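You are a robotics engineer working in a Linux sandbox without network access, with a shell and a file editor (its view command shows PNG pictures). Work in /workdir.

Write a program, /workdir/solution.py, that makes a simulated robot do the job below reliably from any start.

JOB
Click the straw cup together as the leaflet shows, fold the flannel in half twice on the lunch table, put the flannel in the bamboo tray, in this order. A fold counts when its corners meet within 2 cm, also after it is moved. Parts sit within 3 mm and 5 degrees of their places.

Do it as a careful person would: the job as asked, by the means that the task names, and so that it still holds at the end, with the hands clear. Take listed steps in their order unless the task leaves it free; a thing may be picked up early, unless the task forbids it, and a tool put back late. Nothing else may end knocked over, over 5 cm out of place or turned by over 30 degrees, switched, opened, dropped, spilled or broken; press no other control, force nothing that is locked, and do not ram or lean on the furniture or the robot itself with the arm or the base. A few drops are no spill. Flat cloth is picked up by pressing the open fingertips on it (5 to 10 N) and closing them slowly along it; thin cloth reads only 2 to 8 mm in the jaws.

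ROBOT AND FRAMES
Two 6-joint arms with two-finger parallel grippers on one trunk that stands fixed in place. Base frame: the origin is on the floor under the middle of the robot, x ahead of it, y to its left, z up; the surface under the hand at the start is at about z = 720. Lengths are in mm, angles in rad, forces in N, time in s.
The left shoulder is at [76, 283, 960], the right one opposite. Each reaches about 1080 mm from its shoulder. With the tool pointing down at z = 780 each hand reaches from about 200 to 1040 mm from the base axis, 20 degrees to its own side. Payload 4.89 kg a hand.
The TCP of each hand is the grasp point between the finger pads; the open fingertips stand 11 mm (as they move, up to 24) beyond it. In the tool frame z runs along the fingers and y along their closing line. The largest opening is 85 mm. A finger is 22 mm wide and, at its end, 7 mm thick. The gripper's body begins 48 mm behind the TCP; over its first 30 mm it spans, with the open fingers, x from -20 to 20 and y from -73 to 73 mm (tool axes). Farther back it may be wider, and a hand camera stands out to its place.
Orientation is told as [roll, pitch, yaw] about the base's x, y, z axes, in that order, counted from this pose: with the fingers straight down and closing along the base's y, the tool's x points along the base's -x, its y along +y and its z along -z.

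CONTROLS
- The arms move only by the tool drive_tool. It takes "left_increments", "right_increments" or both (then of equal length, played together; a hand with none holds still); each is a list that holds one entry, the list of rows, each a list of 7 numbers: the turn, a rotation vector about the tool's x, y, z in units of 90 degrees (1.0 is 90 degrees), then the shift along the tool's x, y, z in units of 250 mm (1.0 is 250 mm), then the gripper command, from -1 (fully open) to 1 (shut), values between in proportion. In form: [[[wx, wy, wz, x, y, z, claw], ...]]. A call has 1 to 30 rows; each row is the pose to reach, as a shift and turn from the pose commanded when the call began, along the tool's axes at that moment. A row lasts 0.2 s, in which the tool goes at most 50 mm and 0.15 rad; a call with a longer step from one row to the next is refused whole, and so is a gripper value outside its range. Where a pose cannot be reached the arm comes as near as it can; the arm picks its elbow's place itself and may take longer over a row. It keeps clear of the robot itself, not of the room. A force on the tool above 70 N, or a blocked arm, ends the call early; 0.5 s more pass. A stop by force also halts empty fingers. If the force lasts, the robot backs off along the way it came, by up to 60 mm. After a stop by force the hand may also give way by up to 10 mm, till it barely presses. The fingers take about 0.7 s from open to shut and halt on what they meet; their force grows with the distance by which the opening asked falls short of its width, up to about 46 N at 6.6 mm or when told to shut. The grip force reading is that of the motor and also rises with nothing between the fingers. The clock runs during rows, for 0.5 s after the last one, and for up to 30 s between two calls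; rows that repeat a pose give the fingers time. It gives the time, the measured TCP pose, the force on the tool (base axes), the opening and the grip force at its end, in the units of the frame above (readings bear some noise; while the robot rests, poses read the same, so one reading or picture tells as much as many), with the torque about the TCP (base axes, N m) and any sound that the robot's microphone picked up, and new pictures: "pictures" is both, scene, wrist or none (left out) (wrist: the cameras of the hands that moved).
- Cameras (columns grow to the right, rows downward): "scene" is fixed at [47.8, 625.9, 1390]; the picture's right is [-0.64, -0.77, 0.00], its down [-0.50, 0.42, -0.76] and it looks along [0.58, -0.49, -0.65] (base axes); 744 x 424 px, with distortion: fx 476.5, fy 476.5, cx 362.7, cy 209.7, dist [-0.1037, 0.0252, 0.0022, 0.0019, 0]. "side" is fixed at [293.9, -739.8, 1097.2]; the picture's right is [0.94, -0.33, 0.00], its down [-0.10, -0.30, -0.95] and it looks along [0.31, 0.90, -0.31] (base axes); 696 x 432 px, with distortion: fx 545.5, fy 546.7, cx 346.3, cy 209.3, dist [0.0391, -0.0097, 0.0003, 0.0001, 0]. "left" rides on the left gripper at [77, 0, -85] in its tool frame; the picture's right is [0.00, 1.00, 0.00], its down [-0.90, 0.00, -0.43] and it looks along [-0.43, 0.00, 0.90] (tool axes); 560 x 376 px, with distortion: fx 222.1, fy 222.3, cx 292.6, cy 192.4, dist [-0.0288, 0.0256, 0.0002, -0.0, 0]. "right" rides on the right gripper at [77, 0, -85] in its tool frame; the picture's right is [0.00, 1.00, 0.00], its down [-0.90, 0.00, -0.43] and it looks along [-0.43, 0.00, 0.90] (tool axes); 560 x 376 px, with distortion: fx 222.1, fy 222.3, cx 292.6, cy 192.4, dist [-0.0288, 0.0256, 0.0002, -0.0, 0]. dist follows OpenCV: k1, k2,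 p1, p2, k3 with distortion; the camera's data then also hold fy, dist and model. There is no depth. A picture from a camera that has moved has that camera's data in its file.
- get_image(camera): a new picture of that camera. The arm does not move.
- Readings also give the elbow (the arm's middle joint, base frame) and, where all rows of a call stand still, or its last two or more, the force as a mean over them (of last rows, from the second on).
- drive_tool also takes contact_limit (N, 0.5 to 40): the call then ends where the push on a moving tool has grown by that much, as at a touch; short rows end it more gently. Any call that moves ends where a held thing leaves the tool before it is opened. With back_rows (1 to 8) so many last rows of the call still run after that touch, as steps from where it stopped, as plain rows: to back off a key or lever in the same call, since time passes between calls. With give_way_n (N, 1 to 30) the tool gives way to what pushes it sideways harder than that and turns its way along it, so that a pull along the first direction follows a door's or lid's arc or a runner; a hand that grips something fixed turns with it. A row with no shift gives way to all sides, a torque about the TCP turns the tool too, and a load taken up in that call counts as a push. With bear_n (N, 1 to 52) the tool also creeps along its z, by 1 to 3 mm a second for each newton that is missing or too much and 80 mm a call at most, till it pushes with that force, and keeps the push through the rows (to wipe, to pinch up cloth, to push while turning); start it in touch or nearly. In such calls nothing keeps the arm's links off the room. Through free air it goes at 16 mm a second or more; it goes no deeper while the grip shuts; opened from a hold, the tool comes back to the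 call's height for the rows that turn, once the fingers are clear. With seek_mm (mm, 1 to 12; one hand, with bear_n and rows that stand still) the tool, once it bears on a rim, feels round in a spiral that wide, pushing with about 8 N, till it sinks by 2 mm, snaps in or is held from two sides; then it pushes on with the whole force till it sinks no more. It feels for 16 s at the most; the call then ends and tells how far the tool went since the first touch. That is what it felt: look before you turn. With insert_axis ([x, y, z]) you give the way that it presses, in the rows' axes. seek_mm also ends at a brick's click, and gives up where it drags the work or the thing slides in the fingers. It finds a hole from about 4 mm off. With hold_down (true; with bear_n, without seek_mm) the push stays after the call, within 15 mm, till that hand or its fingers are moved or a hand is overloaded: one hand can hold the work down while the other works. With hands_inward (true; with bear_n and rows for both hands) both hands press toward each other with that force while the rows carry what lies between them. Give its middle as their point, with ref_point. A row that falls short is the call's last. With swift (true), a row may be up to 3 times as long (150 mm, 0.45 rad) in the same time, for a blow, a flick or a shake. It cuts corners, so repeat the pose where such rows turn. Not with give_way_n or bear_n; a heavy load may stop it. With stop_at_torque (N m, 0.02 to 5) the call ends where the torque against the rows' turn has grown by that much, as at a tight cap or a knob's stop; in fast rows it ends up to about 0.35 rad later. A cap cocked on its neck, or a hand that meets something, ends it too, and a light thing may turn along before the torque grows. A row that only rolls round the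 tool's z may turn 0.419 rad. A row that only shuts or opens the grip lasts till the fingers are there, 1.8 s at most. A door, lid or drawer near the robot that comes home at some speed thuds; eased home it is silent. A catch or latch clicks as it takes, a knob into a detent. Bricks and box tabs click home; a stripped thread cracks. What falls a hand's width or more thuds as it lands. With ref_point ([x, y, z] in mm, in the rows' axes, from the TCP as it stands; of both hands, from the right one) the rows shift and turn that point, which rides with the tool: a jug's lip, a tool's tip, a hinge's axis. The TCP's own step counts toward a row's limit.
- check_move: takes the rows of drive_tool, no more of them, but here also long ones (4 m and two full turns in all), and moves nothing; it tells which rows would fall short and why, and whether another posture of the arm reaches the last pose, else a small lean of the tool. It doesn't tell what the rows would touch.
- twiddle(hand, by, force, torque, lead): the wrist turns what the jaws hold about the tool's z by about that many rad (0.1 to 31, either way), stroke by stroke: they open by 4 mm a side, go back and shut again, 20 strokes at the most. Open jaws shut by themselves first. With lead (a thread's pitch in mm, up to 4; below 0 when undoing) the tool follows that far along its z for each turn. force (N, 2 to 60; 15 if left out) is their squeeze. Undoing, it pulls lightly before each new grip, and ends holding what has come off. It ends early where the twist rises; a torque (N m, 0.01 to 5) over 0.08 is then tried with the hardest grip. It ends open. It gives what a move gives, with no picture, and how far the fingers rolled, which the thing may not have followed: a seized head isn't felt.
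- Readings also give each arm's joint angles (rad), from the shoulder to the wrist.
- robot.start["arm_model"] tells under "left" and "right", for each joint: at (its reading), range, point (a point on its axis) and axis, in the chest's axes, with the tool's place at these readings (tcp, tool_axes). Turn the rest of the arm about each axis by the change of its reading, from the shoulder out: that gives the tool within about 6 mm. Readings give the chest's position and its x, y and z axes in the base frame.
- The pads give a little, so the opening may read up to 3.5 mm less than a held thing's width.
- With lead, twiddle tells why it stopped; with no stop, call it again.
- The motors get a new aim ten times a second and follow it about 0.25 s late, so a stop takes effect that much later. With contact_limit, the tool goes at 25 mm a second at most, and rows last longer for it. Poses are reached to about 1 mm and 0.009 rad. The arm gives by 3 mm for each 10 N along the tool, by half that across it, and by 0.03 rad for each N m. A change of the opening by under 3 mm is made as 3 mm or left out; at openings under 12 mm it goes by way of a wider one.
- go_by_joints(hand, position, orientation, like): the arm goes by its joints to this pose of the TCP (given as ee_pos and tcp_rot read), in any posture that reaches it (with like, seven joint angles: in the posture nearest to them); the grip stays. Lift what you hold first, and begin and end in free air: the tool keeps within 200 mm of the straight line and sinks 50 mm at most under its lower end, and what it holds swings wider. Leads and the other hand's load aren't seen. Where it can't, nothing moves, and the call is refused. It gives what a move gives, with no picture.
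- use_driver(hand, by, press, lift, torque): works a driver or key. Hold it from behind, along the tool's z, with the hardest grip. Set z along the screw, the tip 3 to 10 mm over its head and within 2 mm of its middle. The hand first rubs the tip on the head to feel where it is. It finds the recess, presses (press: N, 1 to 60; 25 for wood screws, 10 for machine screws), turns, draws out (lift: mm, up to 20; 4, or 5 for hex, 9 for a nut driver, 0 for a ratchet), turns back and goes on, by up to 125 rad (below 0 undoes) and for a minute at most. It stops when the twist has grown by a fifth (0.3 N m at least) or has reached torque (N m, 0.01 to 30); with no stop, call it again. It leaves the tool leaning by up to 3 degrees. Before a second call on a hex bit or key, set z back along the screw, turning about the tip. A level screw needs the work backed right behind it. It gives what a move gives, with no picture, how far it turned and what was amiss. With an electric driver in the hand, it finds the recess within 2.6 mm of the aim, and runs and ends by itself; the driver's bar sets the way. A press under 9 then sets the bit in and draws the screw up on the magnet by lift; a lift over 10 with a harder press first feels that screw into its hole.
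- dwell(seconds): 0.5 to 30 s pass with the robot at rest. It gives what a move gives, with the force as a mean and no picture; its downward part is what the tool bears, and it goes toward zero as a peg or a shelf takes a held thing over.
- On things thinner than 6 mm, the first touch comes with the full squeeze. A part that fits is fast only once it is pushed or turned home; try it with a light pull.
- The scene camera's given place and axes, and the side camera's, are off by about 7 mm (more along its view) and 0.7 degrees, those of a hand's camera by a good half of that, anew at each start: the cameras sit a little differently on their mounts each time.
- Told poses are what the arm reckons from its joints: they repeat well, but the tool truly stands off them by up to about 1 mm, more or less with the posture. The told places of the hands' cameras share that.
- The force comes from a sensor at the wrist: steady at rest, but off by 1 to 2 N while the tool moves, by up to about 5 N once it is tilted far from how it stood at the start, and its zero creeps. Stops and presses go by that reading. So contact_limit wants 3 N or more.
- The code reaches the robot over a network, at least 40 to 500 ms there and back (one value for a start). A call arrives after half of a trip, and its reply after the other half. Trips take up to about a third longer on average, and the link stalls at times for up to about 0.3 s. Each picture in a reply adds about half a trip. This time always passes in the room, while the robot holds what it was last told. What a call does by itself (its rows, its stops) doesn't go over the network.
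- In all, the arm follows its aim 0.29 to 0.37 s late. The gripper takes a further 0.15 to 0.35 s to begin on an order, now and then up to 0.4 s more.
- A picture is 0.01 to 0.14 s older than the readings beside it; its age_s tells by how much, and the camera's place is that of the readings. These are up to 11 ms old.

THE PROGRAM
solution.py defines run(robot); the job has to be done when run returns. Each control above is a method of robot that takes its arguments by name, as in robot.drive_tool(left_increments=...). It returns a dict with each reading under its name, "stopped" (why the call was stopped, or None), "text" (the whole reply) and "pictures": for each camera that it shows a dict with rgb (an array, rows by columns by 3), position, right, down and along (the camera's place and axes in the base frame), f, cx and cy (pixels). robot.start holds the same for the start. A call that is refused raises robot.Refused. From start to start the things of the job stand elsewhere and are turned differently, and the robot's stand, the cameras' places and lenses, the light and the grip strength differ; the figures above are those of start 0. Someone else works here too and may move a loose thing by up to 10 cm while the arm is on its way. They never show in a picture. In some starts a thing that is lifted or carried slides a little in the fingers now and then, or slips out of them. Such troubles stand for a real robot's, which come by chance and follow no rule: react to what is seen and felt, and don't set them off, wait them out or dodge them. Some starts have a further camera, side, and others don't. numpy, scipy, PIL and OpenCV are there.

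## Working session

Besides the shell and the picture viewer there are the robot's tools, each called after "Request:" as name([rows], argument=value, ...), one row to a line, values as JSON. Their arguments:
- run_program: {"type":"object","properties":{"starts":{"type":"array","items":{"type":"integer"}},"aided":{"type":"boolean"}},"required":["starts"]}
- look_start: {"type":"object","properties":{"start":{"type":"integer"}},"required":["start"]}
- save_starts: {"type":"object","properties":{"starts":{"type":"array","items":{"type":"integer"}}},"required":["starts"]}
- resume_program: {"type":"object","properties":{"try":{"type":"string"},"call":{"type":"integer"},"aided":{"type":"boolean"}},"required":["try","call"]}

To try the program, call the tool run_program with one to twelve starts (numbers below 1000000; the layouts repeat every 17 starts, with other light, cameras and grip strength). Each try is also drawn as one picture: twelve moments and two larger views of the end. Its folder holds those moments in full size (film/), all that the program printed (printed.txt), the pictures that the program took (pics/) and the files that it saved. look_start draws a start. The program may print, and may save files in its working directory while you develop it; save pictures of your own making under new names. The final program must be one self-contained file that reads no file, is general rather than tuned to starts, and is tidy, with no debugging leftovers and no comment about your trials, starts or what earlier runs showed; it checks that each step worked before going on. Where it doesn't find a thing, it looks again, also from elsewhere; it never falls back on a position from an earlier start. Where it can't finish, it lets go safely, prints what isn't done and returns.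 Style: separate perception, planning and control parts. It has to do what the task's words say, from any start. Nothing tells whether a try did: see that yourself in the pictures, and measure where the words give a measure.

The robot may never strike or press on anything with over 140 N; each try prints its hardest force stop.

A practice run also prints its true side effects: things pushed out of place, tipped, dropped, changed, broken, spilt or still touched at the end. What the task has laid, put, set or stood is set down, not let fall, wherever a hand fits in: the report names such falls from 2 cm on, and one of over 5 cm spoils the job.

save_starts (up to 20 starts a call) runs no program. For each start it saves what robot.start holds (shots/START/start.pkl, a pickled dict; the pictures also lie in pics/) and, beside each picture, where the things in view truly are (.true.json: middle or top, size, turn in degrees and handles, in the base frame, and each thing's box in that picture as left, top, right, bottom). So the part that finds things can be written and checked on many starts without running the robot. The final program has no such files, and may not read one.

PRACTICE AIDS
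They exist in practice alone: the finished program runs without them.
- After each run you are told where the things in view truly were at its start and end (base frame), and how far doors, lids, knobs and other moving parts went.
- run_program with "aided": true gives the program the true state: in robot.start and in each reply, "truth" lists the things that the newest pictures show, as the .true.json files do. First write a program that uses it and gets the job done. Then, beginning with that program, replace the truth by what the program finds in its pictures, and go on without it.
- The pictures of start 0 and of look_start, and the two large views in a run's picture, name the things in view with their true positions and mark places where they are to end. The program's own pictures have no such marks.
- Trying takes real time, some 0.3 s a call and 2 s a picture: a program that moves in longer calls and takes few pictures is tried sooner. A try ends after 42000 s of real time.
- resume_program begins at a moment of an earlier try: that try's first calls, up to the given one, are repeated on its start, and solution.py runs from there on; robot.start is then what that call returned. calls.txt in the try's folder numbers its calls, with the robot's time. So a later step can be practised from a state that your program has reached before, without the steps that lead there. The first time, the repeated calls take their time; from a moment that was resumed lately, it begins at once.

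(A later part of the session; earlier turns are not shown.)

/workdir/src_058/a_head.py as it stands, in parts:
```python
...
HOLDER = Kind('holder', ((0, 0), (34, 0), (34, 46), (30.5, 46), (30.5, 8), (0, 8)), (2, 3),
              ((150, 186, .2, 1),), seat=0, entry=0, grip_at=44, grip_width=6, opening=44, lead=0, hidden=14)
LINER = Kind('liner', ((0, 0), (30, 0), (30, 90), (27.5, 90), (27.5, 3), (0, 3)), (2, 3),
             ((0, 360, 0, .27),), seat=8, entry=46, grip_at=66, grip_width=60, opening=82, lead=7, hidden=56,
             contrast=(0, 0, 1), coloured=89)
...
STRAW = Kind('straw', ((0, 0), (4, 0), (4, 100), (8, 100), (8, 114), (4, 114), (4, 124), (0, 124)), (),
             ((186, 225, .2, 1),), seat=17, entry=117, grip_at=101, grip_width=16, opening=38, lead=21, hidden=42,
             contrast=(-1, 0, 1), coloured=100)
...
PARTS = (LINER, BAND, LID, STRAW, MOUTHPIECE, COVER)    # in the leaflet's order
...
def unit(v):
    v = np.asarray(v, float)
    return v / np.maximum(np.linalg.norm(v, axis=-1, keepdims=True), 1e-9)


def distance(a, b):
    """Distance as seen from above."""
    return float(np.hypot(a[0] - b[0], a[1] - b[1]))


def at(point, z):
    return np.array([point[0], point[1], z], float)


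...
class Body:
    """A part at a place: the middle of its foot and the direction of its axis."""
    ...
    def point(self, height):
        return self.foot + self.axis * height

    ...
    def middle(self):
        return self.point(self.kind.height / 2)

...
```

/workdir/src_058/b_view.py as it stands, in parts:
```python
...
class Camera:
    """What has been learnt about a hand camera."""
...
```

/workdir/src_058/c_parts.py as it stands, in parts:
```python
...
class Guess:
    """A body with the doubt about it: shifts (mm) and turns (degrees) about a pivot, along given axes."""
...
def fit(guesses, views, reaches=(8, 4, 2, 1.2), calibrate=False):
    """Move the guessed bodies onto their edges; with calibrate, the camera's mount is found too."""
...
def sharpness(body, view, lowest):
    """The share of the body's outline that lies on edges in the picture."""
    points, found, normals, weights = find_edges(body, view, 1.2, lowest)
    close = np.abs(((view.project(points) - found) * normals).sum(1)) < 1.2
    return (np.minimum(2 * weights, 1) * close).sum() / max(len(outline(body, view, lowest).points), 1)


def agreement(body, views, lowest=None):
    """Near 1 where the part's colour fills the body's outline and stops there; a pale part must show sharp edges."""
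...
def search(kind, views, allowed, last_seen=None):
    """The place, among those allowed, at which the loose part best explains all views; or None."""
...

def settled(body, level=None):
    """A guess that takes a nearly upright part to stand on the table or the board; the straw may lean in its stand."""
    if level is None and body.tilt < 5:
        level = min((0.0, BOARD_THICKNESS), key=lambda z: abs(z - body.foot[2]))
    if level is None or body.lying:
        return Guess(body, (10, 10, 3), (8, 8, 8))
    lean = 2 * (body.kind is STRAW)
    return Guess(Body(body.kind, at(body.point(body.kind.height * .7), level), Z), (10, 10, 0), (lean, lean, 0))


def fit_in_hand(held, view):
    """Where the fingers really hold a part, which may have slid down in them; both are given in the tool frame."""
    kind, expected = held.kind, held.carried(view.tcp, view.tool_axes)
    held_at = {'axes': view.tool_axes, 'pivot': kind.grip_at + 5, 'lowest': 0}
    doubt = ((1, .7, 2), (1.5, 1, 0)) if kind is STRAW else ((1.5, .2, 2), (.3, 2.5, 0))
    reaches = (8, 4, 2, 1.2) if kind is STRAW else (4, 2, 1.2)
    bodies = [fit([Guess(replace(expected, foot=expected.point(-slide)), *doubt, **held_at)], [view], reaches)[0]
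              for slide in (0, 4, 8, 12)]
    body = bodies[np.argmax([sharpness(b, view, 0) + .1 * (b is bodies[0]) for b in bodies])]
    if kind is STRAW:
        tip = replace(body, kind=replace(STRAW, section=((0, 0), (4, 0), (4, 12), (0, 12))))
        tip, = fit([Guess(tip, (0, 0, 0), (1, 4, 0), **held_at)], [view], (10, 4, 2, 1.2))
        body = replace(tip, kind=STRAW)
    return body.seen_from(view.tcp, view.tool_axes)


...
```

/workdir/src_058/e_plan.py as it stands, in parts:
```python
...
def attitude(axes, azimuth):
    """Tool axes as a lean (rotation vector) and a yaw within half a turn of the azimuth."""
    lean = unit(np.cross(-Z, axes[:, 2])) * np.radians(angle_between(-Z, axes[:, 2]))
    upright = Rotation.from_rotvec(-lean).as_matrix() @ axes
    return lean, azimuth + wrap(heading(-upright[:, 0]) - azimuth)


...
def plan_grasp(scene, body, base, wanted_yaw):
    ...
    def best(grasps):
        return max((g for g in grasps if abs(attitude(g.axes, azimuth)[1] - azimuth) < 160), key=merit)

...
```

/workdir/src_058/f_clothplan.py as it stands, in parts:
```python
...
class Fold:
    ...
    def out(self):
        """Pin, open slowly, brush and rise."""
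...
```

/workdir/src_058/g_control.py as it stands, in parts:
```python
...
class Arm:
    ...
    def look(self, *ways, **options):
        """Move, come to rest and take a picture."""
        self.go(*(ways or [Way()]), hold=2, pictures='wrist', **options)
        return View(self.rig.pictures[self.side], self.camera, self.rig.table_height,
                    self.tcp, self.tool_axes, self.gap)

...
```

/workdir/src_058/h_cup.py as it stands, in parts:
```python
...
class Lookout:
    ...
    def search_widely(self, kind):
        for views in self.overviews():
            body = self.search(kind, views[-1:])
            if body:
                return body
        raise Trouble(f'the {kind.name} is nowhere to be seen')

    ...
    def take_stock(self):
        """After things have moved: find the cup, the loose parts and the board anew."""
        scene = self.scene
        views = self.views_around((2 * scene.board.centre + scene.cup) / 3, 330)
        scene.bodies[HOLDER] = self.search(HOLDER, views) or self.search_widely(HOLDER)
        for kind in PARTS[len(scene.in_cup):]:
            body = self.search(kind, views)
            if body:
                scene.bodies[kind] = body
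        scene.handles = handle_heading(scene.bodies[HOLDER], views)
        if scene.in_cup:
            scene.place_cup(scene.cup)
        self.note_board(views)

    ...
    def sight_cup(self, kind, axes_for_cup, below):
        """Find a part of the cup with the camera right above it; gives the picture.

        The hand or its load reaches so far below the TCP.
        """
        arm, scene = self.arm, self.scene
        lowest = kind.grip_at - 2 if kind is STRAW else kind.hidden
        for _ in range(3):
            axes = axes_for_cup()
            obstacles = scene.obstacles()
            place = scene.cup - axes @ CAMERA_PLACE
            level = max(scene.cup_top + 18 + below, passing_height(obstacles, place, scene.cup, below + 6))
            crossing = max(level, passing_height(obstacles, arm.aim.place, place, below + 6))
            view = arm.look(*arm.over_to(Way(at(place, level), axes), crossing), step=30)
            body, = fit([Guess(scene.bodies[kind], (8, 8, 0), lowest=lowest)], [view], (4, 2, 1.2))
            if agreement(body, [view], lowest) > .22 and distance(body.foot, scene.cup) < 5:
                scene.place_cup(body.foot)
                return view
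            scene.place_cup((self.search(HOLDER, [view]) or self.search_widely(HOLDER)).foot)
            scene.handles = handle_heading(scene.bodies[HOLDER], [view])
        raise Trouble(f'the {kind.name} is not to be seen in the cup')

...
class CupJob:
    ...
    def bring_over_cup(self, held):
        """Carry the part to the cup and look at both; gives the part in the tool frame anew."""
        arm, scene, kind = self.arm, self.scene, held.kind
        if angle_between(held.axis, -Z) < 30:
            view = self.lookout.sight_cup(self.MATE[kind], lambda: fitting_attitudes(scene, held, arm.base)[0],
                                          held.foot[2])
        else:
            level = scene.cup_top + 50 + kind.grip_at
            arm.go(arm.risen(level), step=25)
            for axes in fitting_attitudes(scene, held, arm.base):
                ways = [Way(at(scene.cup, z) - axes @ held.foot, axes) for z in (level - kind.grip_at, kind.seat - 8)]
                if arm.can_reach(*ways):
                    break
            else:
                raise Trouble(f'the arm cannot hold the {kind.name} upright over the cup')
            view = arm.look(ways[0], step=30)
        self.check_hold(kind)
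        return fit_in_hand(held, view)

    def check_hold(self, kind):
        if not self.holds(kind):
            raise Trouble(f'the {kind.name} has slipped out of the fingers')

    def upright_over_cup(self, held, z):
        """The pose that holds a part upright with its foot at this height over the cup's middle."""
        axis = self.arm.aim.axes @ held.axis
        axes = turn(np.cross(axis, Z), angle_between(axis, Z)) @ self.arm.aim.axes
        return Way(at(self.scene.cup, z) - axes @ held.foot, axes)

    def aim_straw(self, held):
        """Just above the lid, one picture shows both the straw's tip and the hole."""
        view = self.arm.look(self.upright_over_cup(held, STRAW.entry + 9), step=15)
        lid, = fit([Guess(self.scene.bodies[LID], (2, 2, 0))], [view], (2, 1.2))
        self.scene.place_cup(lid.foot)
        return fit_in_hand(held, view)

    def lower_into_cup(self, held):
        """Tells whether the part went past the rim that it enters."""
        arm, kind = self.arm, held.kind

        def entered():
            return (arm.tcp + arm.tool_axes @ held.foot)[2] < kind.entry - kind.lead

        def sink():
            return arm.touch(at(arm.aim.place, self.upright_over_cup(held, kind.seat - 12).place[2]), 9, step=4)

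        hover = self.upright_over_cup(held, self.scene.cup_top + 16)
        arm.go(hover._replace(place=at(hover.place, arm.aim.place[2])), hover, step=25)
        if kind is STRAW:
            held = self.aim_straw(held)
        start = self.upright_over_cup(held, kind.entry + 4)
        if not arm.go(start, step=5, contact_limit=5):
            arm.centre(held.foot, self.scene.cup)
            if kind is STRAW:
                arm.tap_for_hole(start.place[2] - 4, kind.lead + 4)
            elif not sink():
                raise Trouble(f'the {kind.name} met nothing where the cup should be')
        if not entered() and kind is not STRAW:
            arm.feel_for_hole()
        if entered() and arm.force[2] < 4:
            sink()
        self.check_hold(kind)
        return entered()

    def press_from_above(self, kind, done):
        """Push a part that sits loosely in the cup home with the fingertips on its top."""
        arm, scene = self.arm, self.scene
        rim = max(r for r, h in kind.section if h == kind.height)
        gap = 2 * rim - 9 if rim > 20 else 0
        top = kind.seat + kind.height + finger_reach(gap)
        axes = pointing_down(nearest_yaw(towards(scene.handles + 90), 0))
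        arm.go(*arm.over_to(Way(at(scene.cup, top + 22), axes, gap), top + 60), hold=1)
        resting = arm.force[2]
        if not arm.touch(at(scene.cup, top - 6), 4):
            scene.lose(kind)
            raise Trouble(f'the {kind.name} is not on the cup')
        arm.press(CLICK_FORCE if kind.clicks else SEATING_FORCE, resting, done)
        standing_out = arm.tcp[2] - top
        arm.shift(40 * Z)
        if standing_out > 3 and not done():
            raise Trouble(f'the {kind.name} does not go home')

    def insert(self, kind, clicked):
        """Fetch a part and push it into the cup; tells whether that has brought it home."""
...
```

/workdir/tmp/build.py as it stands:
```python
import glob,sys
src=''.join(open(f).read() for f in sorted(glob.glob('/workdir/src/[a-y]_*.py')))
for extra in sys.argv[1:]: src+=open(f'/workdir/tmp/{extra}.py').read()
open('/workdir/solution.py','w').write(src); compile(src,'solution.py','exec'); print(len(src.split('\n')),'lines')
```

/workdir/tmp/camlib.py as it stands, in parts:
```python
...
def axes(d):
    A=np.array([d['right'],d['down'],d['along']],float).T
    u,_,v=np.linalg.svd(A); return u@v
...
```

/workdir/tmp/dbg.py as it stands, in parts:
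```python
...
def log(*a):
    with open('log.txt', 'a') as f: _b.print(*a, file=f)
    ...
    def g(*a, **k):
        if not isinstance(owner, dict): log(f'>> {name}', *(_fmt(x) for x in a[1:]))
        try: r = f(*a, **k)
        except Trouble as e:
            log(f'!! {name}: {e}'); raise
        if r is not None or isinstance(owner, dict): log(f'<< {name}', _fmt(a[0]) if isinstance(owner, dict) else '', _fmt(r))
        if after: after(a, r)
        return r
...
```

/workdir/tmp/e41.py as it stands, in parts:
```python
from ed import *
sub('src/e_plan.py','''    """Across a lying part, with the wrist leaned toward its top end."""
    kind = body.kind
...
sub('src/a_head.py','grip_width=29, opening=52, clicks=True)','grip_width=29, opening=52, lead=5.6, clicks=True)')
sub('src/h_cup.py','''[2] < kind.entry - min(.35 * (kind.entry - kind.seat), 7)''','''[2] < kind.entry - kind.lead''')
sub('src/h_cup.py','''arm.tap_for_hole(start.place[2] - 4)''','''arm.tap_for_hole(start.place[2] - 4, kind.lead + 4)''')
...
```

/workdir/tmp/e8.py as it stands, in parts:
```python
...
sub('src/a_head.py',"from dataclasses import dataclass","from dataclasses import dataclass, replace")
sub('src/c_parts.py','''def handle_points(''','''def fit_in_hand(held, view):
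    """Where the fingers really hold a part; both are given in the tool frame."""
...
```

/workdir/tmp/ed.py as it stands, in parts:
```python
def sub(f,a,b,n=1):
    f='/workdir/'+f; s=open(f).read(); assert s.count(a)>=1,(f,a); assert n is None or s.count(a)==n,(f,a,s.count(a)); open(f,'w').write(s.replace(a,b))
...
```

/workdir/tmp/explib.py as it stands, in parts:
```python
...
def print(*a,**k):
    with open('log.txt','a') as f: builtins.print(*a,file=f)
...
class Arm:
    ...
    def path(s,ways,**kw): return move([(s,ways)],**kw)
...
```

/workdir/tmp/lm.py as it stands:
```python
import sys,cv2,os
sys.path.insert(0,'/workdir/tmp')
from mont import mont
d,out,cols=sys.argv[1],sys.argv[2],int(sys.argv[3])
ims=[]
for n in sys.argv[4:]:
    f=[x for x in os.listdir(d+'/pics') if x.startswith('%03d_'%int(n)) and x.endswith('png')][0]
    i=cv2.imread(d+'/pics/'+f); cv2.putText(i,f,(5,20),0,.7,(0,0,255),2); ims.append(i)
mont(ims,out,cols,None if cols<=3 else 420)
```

```bash
cd /workdir/tmp; cat > e42.py <<'E'
from ed import *
sub('src/h_cup.py','''        """Just above the lid, one picture shows both the straw's tip and the hole."""
        view = self.arm.look(self.upright_over_cup(held, STRAW.entry + 9), step=15)
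''','''        """Just above the lid and a little beside its hole, one picture shows both that and the straw's tip."""
        way = self.upright_over_cup(held, STRAW.entry + 9)
        view = self.arm.look(way._replace(place=way.place + 9 * way.axes[:, 1]), step=15)
''')
sub('src/e_plan.py','''if abs(attitude(g.axes, azimuth)[1] - azimuth) < 160), key=merit)''','''if -170 < attitude(g.axes, azimuth)[1] - azimuth < 140), key=merit)''')
sub('src/h_cup.py','''        """Tells whether the part went past the rim that it enters."""
        arm, kind = self.arm, held.kind

        def entered():
            return (arm.tcp + arm.tool_axes @ held.foot)[2] < kind.entry - kind.lead
''','''        """Tells whether the part went past the rim that it enters, and down to near its seat."""
        arm, kind = self.arm, held.kind

        def foot_level():
            return (arm.tcp + arm.tool_axes @ held.foot)[2]

        def entered():
            return foot_level() < kind.entry - kind.lead
''')
sub('src/h_cup.py','''        self.check_hold(kind)
        return entered()
''','''        self.check_hold(kind)
        return entered() and foot_level() < kind.seat + 12
''')
sub('src/h_cup.py','''        gap = 2 * rim - 9 if rim > 20 else 0''','''        gap = 2 * rim - 4 if rim > 20 else 0''')
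sub('src/c_parts.py','''    bodies = [fit([Guess(replace(expected, foot=expected.point(-slide)), *doubt, **held_at)], [view], reaches)[0]
              for slide in (0, 4, 8, 12)]
    body = bodies[np.argmax([sharpness(b, view, 0) + .1 * (b is bodies[0]) for b in bodies])]
''','''    slid = [replace(expected, foot=expected.point(-slide)) for slide in (0, 4, 8, 12)]
    bodies = [fit([Guess(start, *doubt, **held_at)], [view], reaches)[0] for start in slid]
    start, body = max(zip(slid, bodies), key=lambda pair: sharpness(pair[1], view, 0) + .1 * (pair[0] is slid[0]))
    if kind is LINER:       # its pale edges tell no more surely than the grip where it is
        body = Body(kind, (body.foot + start.foot) / 2, unit(body.axis + start.axis))
''')
E
python3 e42.py; cd ..; python3 tmp/build.py dbg; grep -n " wrist " runs/058_start447/log.txt | wc -l; ls runs/058_start447/pics/*_right.png | tail -12;  ls runs/058_start452/pics/*_right.png | tail -9; grep -n "DROPPED\|TRUE\|RESULT" runs/058_start447/log.txt runs/058_start452/log.txt; grep -n "liner" runs/058_start452/printed.txt | head
```

```text
2200 lines
114
runs/058_start447/pics/248_right.png
runs/058_start447/pics/249_right.png
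runs/058_start447/pics/250_right.png
runs/058_start447/pics/252_right.png
runs/058_start447/pics/253_right.png
runs/058_start447/pics/254_right.png
runs/058_start447/pics/255_right.png
runs/058_start447/pics/256_right.png
runs/058_start447/pics/257_right.png
runs/058_start447/pics/258_right.png
runs/058_start447/pics/259_right.png
runs/058_start447/pics/261_right.png
runs/058_start452/pics/102_right.png
runs/058_start452/pics/103_right.png
runs/058_start452/pics/105_right.png
runs/058_start452/pics/107_right.png
runs/058_start452/pics/108_right.png
runs/058_start452/pics/110_right.png
runs/058_start452/pics/111_right.png
runs/058_start452/pics/112_right.png
runs/058_start452/pics/113_right.png
runs/058_start447/log.txt:258:DROPPED straw 0.9700120784662143
1:Not done: click the cup together (the liner is nowhere to be seen).
```

```bash
cd /workdir/tmp; cat > e43.py <<'E'
from ed import *
sub('src/c_parts.py','''def settled(body, level=None):''','''def seen_in_cup(body, views, doubt):
    """A part of the cup fitted to the views, and how well it agrees with them."""
    kind = body.kind
    lowest = kind.grip_at - 2 if kind is STRAW else kind.hidden
    body, = fit([Guess(body, doubt, lowest=lowest)], views, (4, 2, 1.2))
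    return body, agreement(body, views, lowest)


def settled(body, level=None):''')
sub('src/h_cup.py','''        lowest = kind.grip_at - 2 if kind is STRAW else kind.hidden
        for _ in range(3):''','''        for _ in range(3):''')
sub('src/h_cup.py','''            body, = fit([Guess(scene.bodies[kind], (8, 8, 0), lowest=lowest)], [view], (4, 2, 1.2))
            if agreement(body, [view], lowest) > .22 and distance(body.foot, scene.cup) < 5:
''','''            body, score = seen_in_cup(scene.bodies[kind], [view], (8, 8, 0))
            if score > .22 and distance(body.foot, scene.cup) < 5:
''')
E
python3 e43.py; cd ..; python3 tmp/build.py; cat > tmp/seat.py <<'E'
import sys; sys.path.insert(0,'/workdir/tmp')
from inhand import *
for d in sorted(glob.glob('/workdir/runs/058_*')):
    pics=sorted(glob.glob(d+'/pics/*_right.png'))[1:]
    if not pics: continue
    L=open(d+'/log.txt').read().split('\n'); cam=Camera(); n=-1; view(pics[0],cam,85); out=[]
    for i,l in enumerate(L):
        if re.match(r'   [\d.]+ r n',l) and ' wrist ' in l: n+=1
        m=re.search(r'mount (\[.*?\]) table ([\d.]+)',l)
        if m: cam.mount=np.array(eval(m[1]))/[1,1,1,57,57,57]; table=float(m[2])
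        m=re.match(r'<< search_seated (\w+) \w+ mid (\[.*?\])',l) or re.match(r'<< search (holder) holder mid (\[.*?\])',l)
        if m and any('take_stock' in x for x in L[i-6:i]):
            V=[view(p,cam,85,table) for p in pics[n-2:n+1]]; cup=np.array(eval(m[2]))
            out.append(m[1][:3]+':'+' '.join(f'{k.name[:2]}{seen_in_cup(Body(k,at(cup,k.seat),Z),V,(2,2,6))[1]:.2f}' for k in PARTS))
    print(d[-3:],*out[:3],*out[3:][-1:],sep='\n   ')
E
python3 tmp/seat.py
```

```text
2120 lines
442
   lid:li0.00 ba0.52 li0.90 st0.00 mo0.00 co0.00
   lid:li0.00 ba0.54 li0.90 st0.00 mo0.00 co0.00
   lid:li0.00 ba0.52 li0.89 st0.00 mo0.00 co0.00
443
   lid:li-0.03 ba0.65 li0.86 st0.00 mo0.00 co0.00
   lid:li-0.03 ba0.62 li0.86 st0.00 mo0.00 co0.00
   lid:li-0.02 ba0.62 li0.86 st0.00 mo0.00 co0.00
   lid:li-0.03 ba0.63 li0.86 st0.00 mo0.00 co0.00
444
   lid:li-0.04 ba0.62 li0.88 st0.00 mo0.00 co0.00
   lid:li-0.03 ba0.67 li0.89 st0.00 mo0.00 co0.00
   lid:li-0.03 ba0.57 li0.85 st0.00 mo0.00 co0.00
   lid:li-0.09 ba0.49 li0.89 st0.00 mo0.00 co0.00
445
   lid:li0.00 ba0.45 li0.75 st0.00 mo0.00 co0.00
   lid:li-0.00 ba0.47 li0.74 st0.00 mo0.00 co0.00
   lid:li-0.02 ba0.50 li0.73 st0.00 mo0.00 co0.00
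446
   lid:li0.00 ba0.65 li0.92 st0.00 mo0.00 co0.00
   lid:li0.00 ba0.64 li0.92 st0.00 mo0.00 co0.00
   lid:li0.00 ba0.68 li0.93 st0.00 mo0.00 co0.00
447
   lin:li0.97 ba0.00 li0.00 st0.00 mo0.00 co0.00
   lid:li-0.08 ba0.54 li0.81 st0.00 mo0.00 co0.00
   lid:li-0.08 ba0.52 li0.75 st0.51 mo0.00 co0.00
   lid:li-0.07 ba0.51 li0.75 st0.50 mo0.00 co0.00
448
   lid:li0.00 ba0.71 li0.91 st0.00 mo0.00 co0.00
   lid:li0.00 ba0.72 li0.91 st0.00 mo0.00 co0.00
   lid:li-0.02 ba0.68 li0.90 st0.00 mo0.00 co0.00
450
   hol:li-0.02 ba0.00 li0.00 st0.00 mo0.00 co0.00
   lid:li0.00 ba0.67 li0.91 st0.00 mo0.00 co0.00
   lid:li-0.03 ba0.61 li0.90 st0.00 mo0.00 co0.00
   lid:li0.00 ba0.60 li0.91 st0.00 mo0.00 co0.00
451
452
   hol:li0.08 ba0.00 li0.00 st0.00 mo0.00 co0.00
   hol:li0.08 ba0.00 li0.00 st0.00 mo0.00 co0.00
   hol:li0.09 ba0.00 li0.00 st0.00 mo0.00 co0.00
   hol:li0.08 ba0.00 li0.00 st0.00 mo0.00 co0.00
453
   lid:li-0.02 ba0.63 li0.86 st0.00 mo0.00 co0.00
   lid:li-0.04 ba0.59 li0.86 st0.00 mo0.00 co0.00
   lid:li-0.01 ba0.61 li0.85 st0.00 mo0.00 co0.00
454
   lid:li-0.05 ba0.60 li0.89 st0.00 mo0.00 co0.00
   lid:li0.00 ba0.63 li0.92 st0.00 mo0.00 co0.00
   lid:li-0.04 ba0.64 li0.90 st0.00 mo0.00 co0.00
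```

```bash
cd /workdir/tmp; cat > e44.py <<'E'
from ed import *
sub('src/h_cup.py','''        scene.bodies[HOLDER] = self.search(HOLDER, views) or self.search_widely(HOLDER)
        for kind in PARTS[len(scene.in_cup):]:
            body = self.search(kind, views)
''','''        scene.bodies[HOLDER] = self.search(HOLDER, views) or self.search_widely(HOLDER)
        for kind in PARTS[len(scene.in_cup):][:1]:      # the next part may have slipped into its place
            if seen_in_cup(Body(kind, at(scene.cup, kind.seat), Z), views, (2, 2, 6))[1] > .3:
                scene.in_cup.append(kind)
        for kind in PARTS[len(scene.in_cup):]:
            body = self.search(kind, views)
''')
E
python3 e44.py; cd ..; python3 tmp/build.py; cat > tmp/far.py <<'E'
import sys; sys.path.insert(0,'/workdir/tmp')
from inhand import *
for d,kinds in (('/workdir/runs/058_start452',PARTS),('/workdir/runs/058_start447',PARTS)):
    pics=sorted(glob.glob(d+'/pics/*_right.png'))[1:]
    L=open(d+'/log.txt').read().split('\n'); cam=Camera(); view(pics[0],cam,85)
    for l in L:
        m=re.search(r'EDGE ([\d.]+).*mount (\[.*?\]) table ([\d.]+)',l)
        if m: cam.mount=np.array(eval(m[2]))/[1,1,1,57,57,57]; table=float(m[3]); edge=float(m[1])
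    V=[view(p,cam,85,table) for p in pics[-5:]]; print(d,edge)
    for k in kinds:
        for nm,vs in [('all',V)]+[(i,[V[i]]) for i in range(5)]:
            b=search(k,vs,lambda p:edge+445<p[0]<edge+620 and -850<p[1]<300)
            if b: print(k.name,nm,b.middle.round(),round(b.tilt),round(agreement(b,vs),2),round(agreement(b,V),2))
E
python3 tmp/far.py; python3 tmp/lm.py runs/058_start452 /tmp/a.png 3 108 110 111 112 113 2>&1 | tail -1
```

```text
2123 lines
/workdir/runs/058_start452 445.0
liner all [ 957. -224.   31.] 90 0.81 0.81
liner 0 [ 959. -225.   30.] 89 0.83 0.83
liner 4 [ 955. -224.   32.] 90 0.81 0.78
/workdir/runs/058_start447 447.0
liner 0 [937. -96.  37.] 110 0.65 0.47
liner 3 [924. -76.  34.] 89 0.42 0.26
lid 3 [937.  -3.  18.] 4 0.48 0.32
```

View /workdir/runs/058_start452/pics/110_right.png

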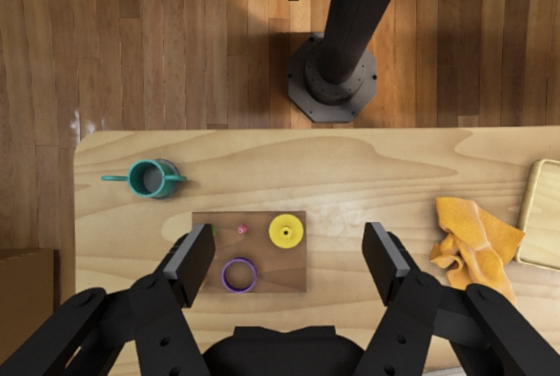

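```bash
cd /workdir; python3 tmp/build.py dbg && timeout 500 python3 tmp/mock.py 3 2>&1 | tail -5; python3 tmp/build.py dbg loop
```

```text
2210 lines
Not done: put the flannel in the tray (the flannel has fallen onto the tray).
3 time 588 calls 222 pics 58 {'holder': [545.0, -478.0, 7.0], 'mouthpiece': [545.0, -478.0, 120.0], 'cover': [545.0, -478.0, 90.0]}
2237 lines
```

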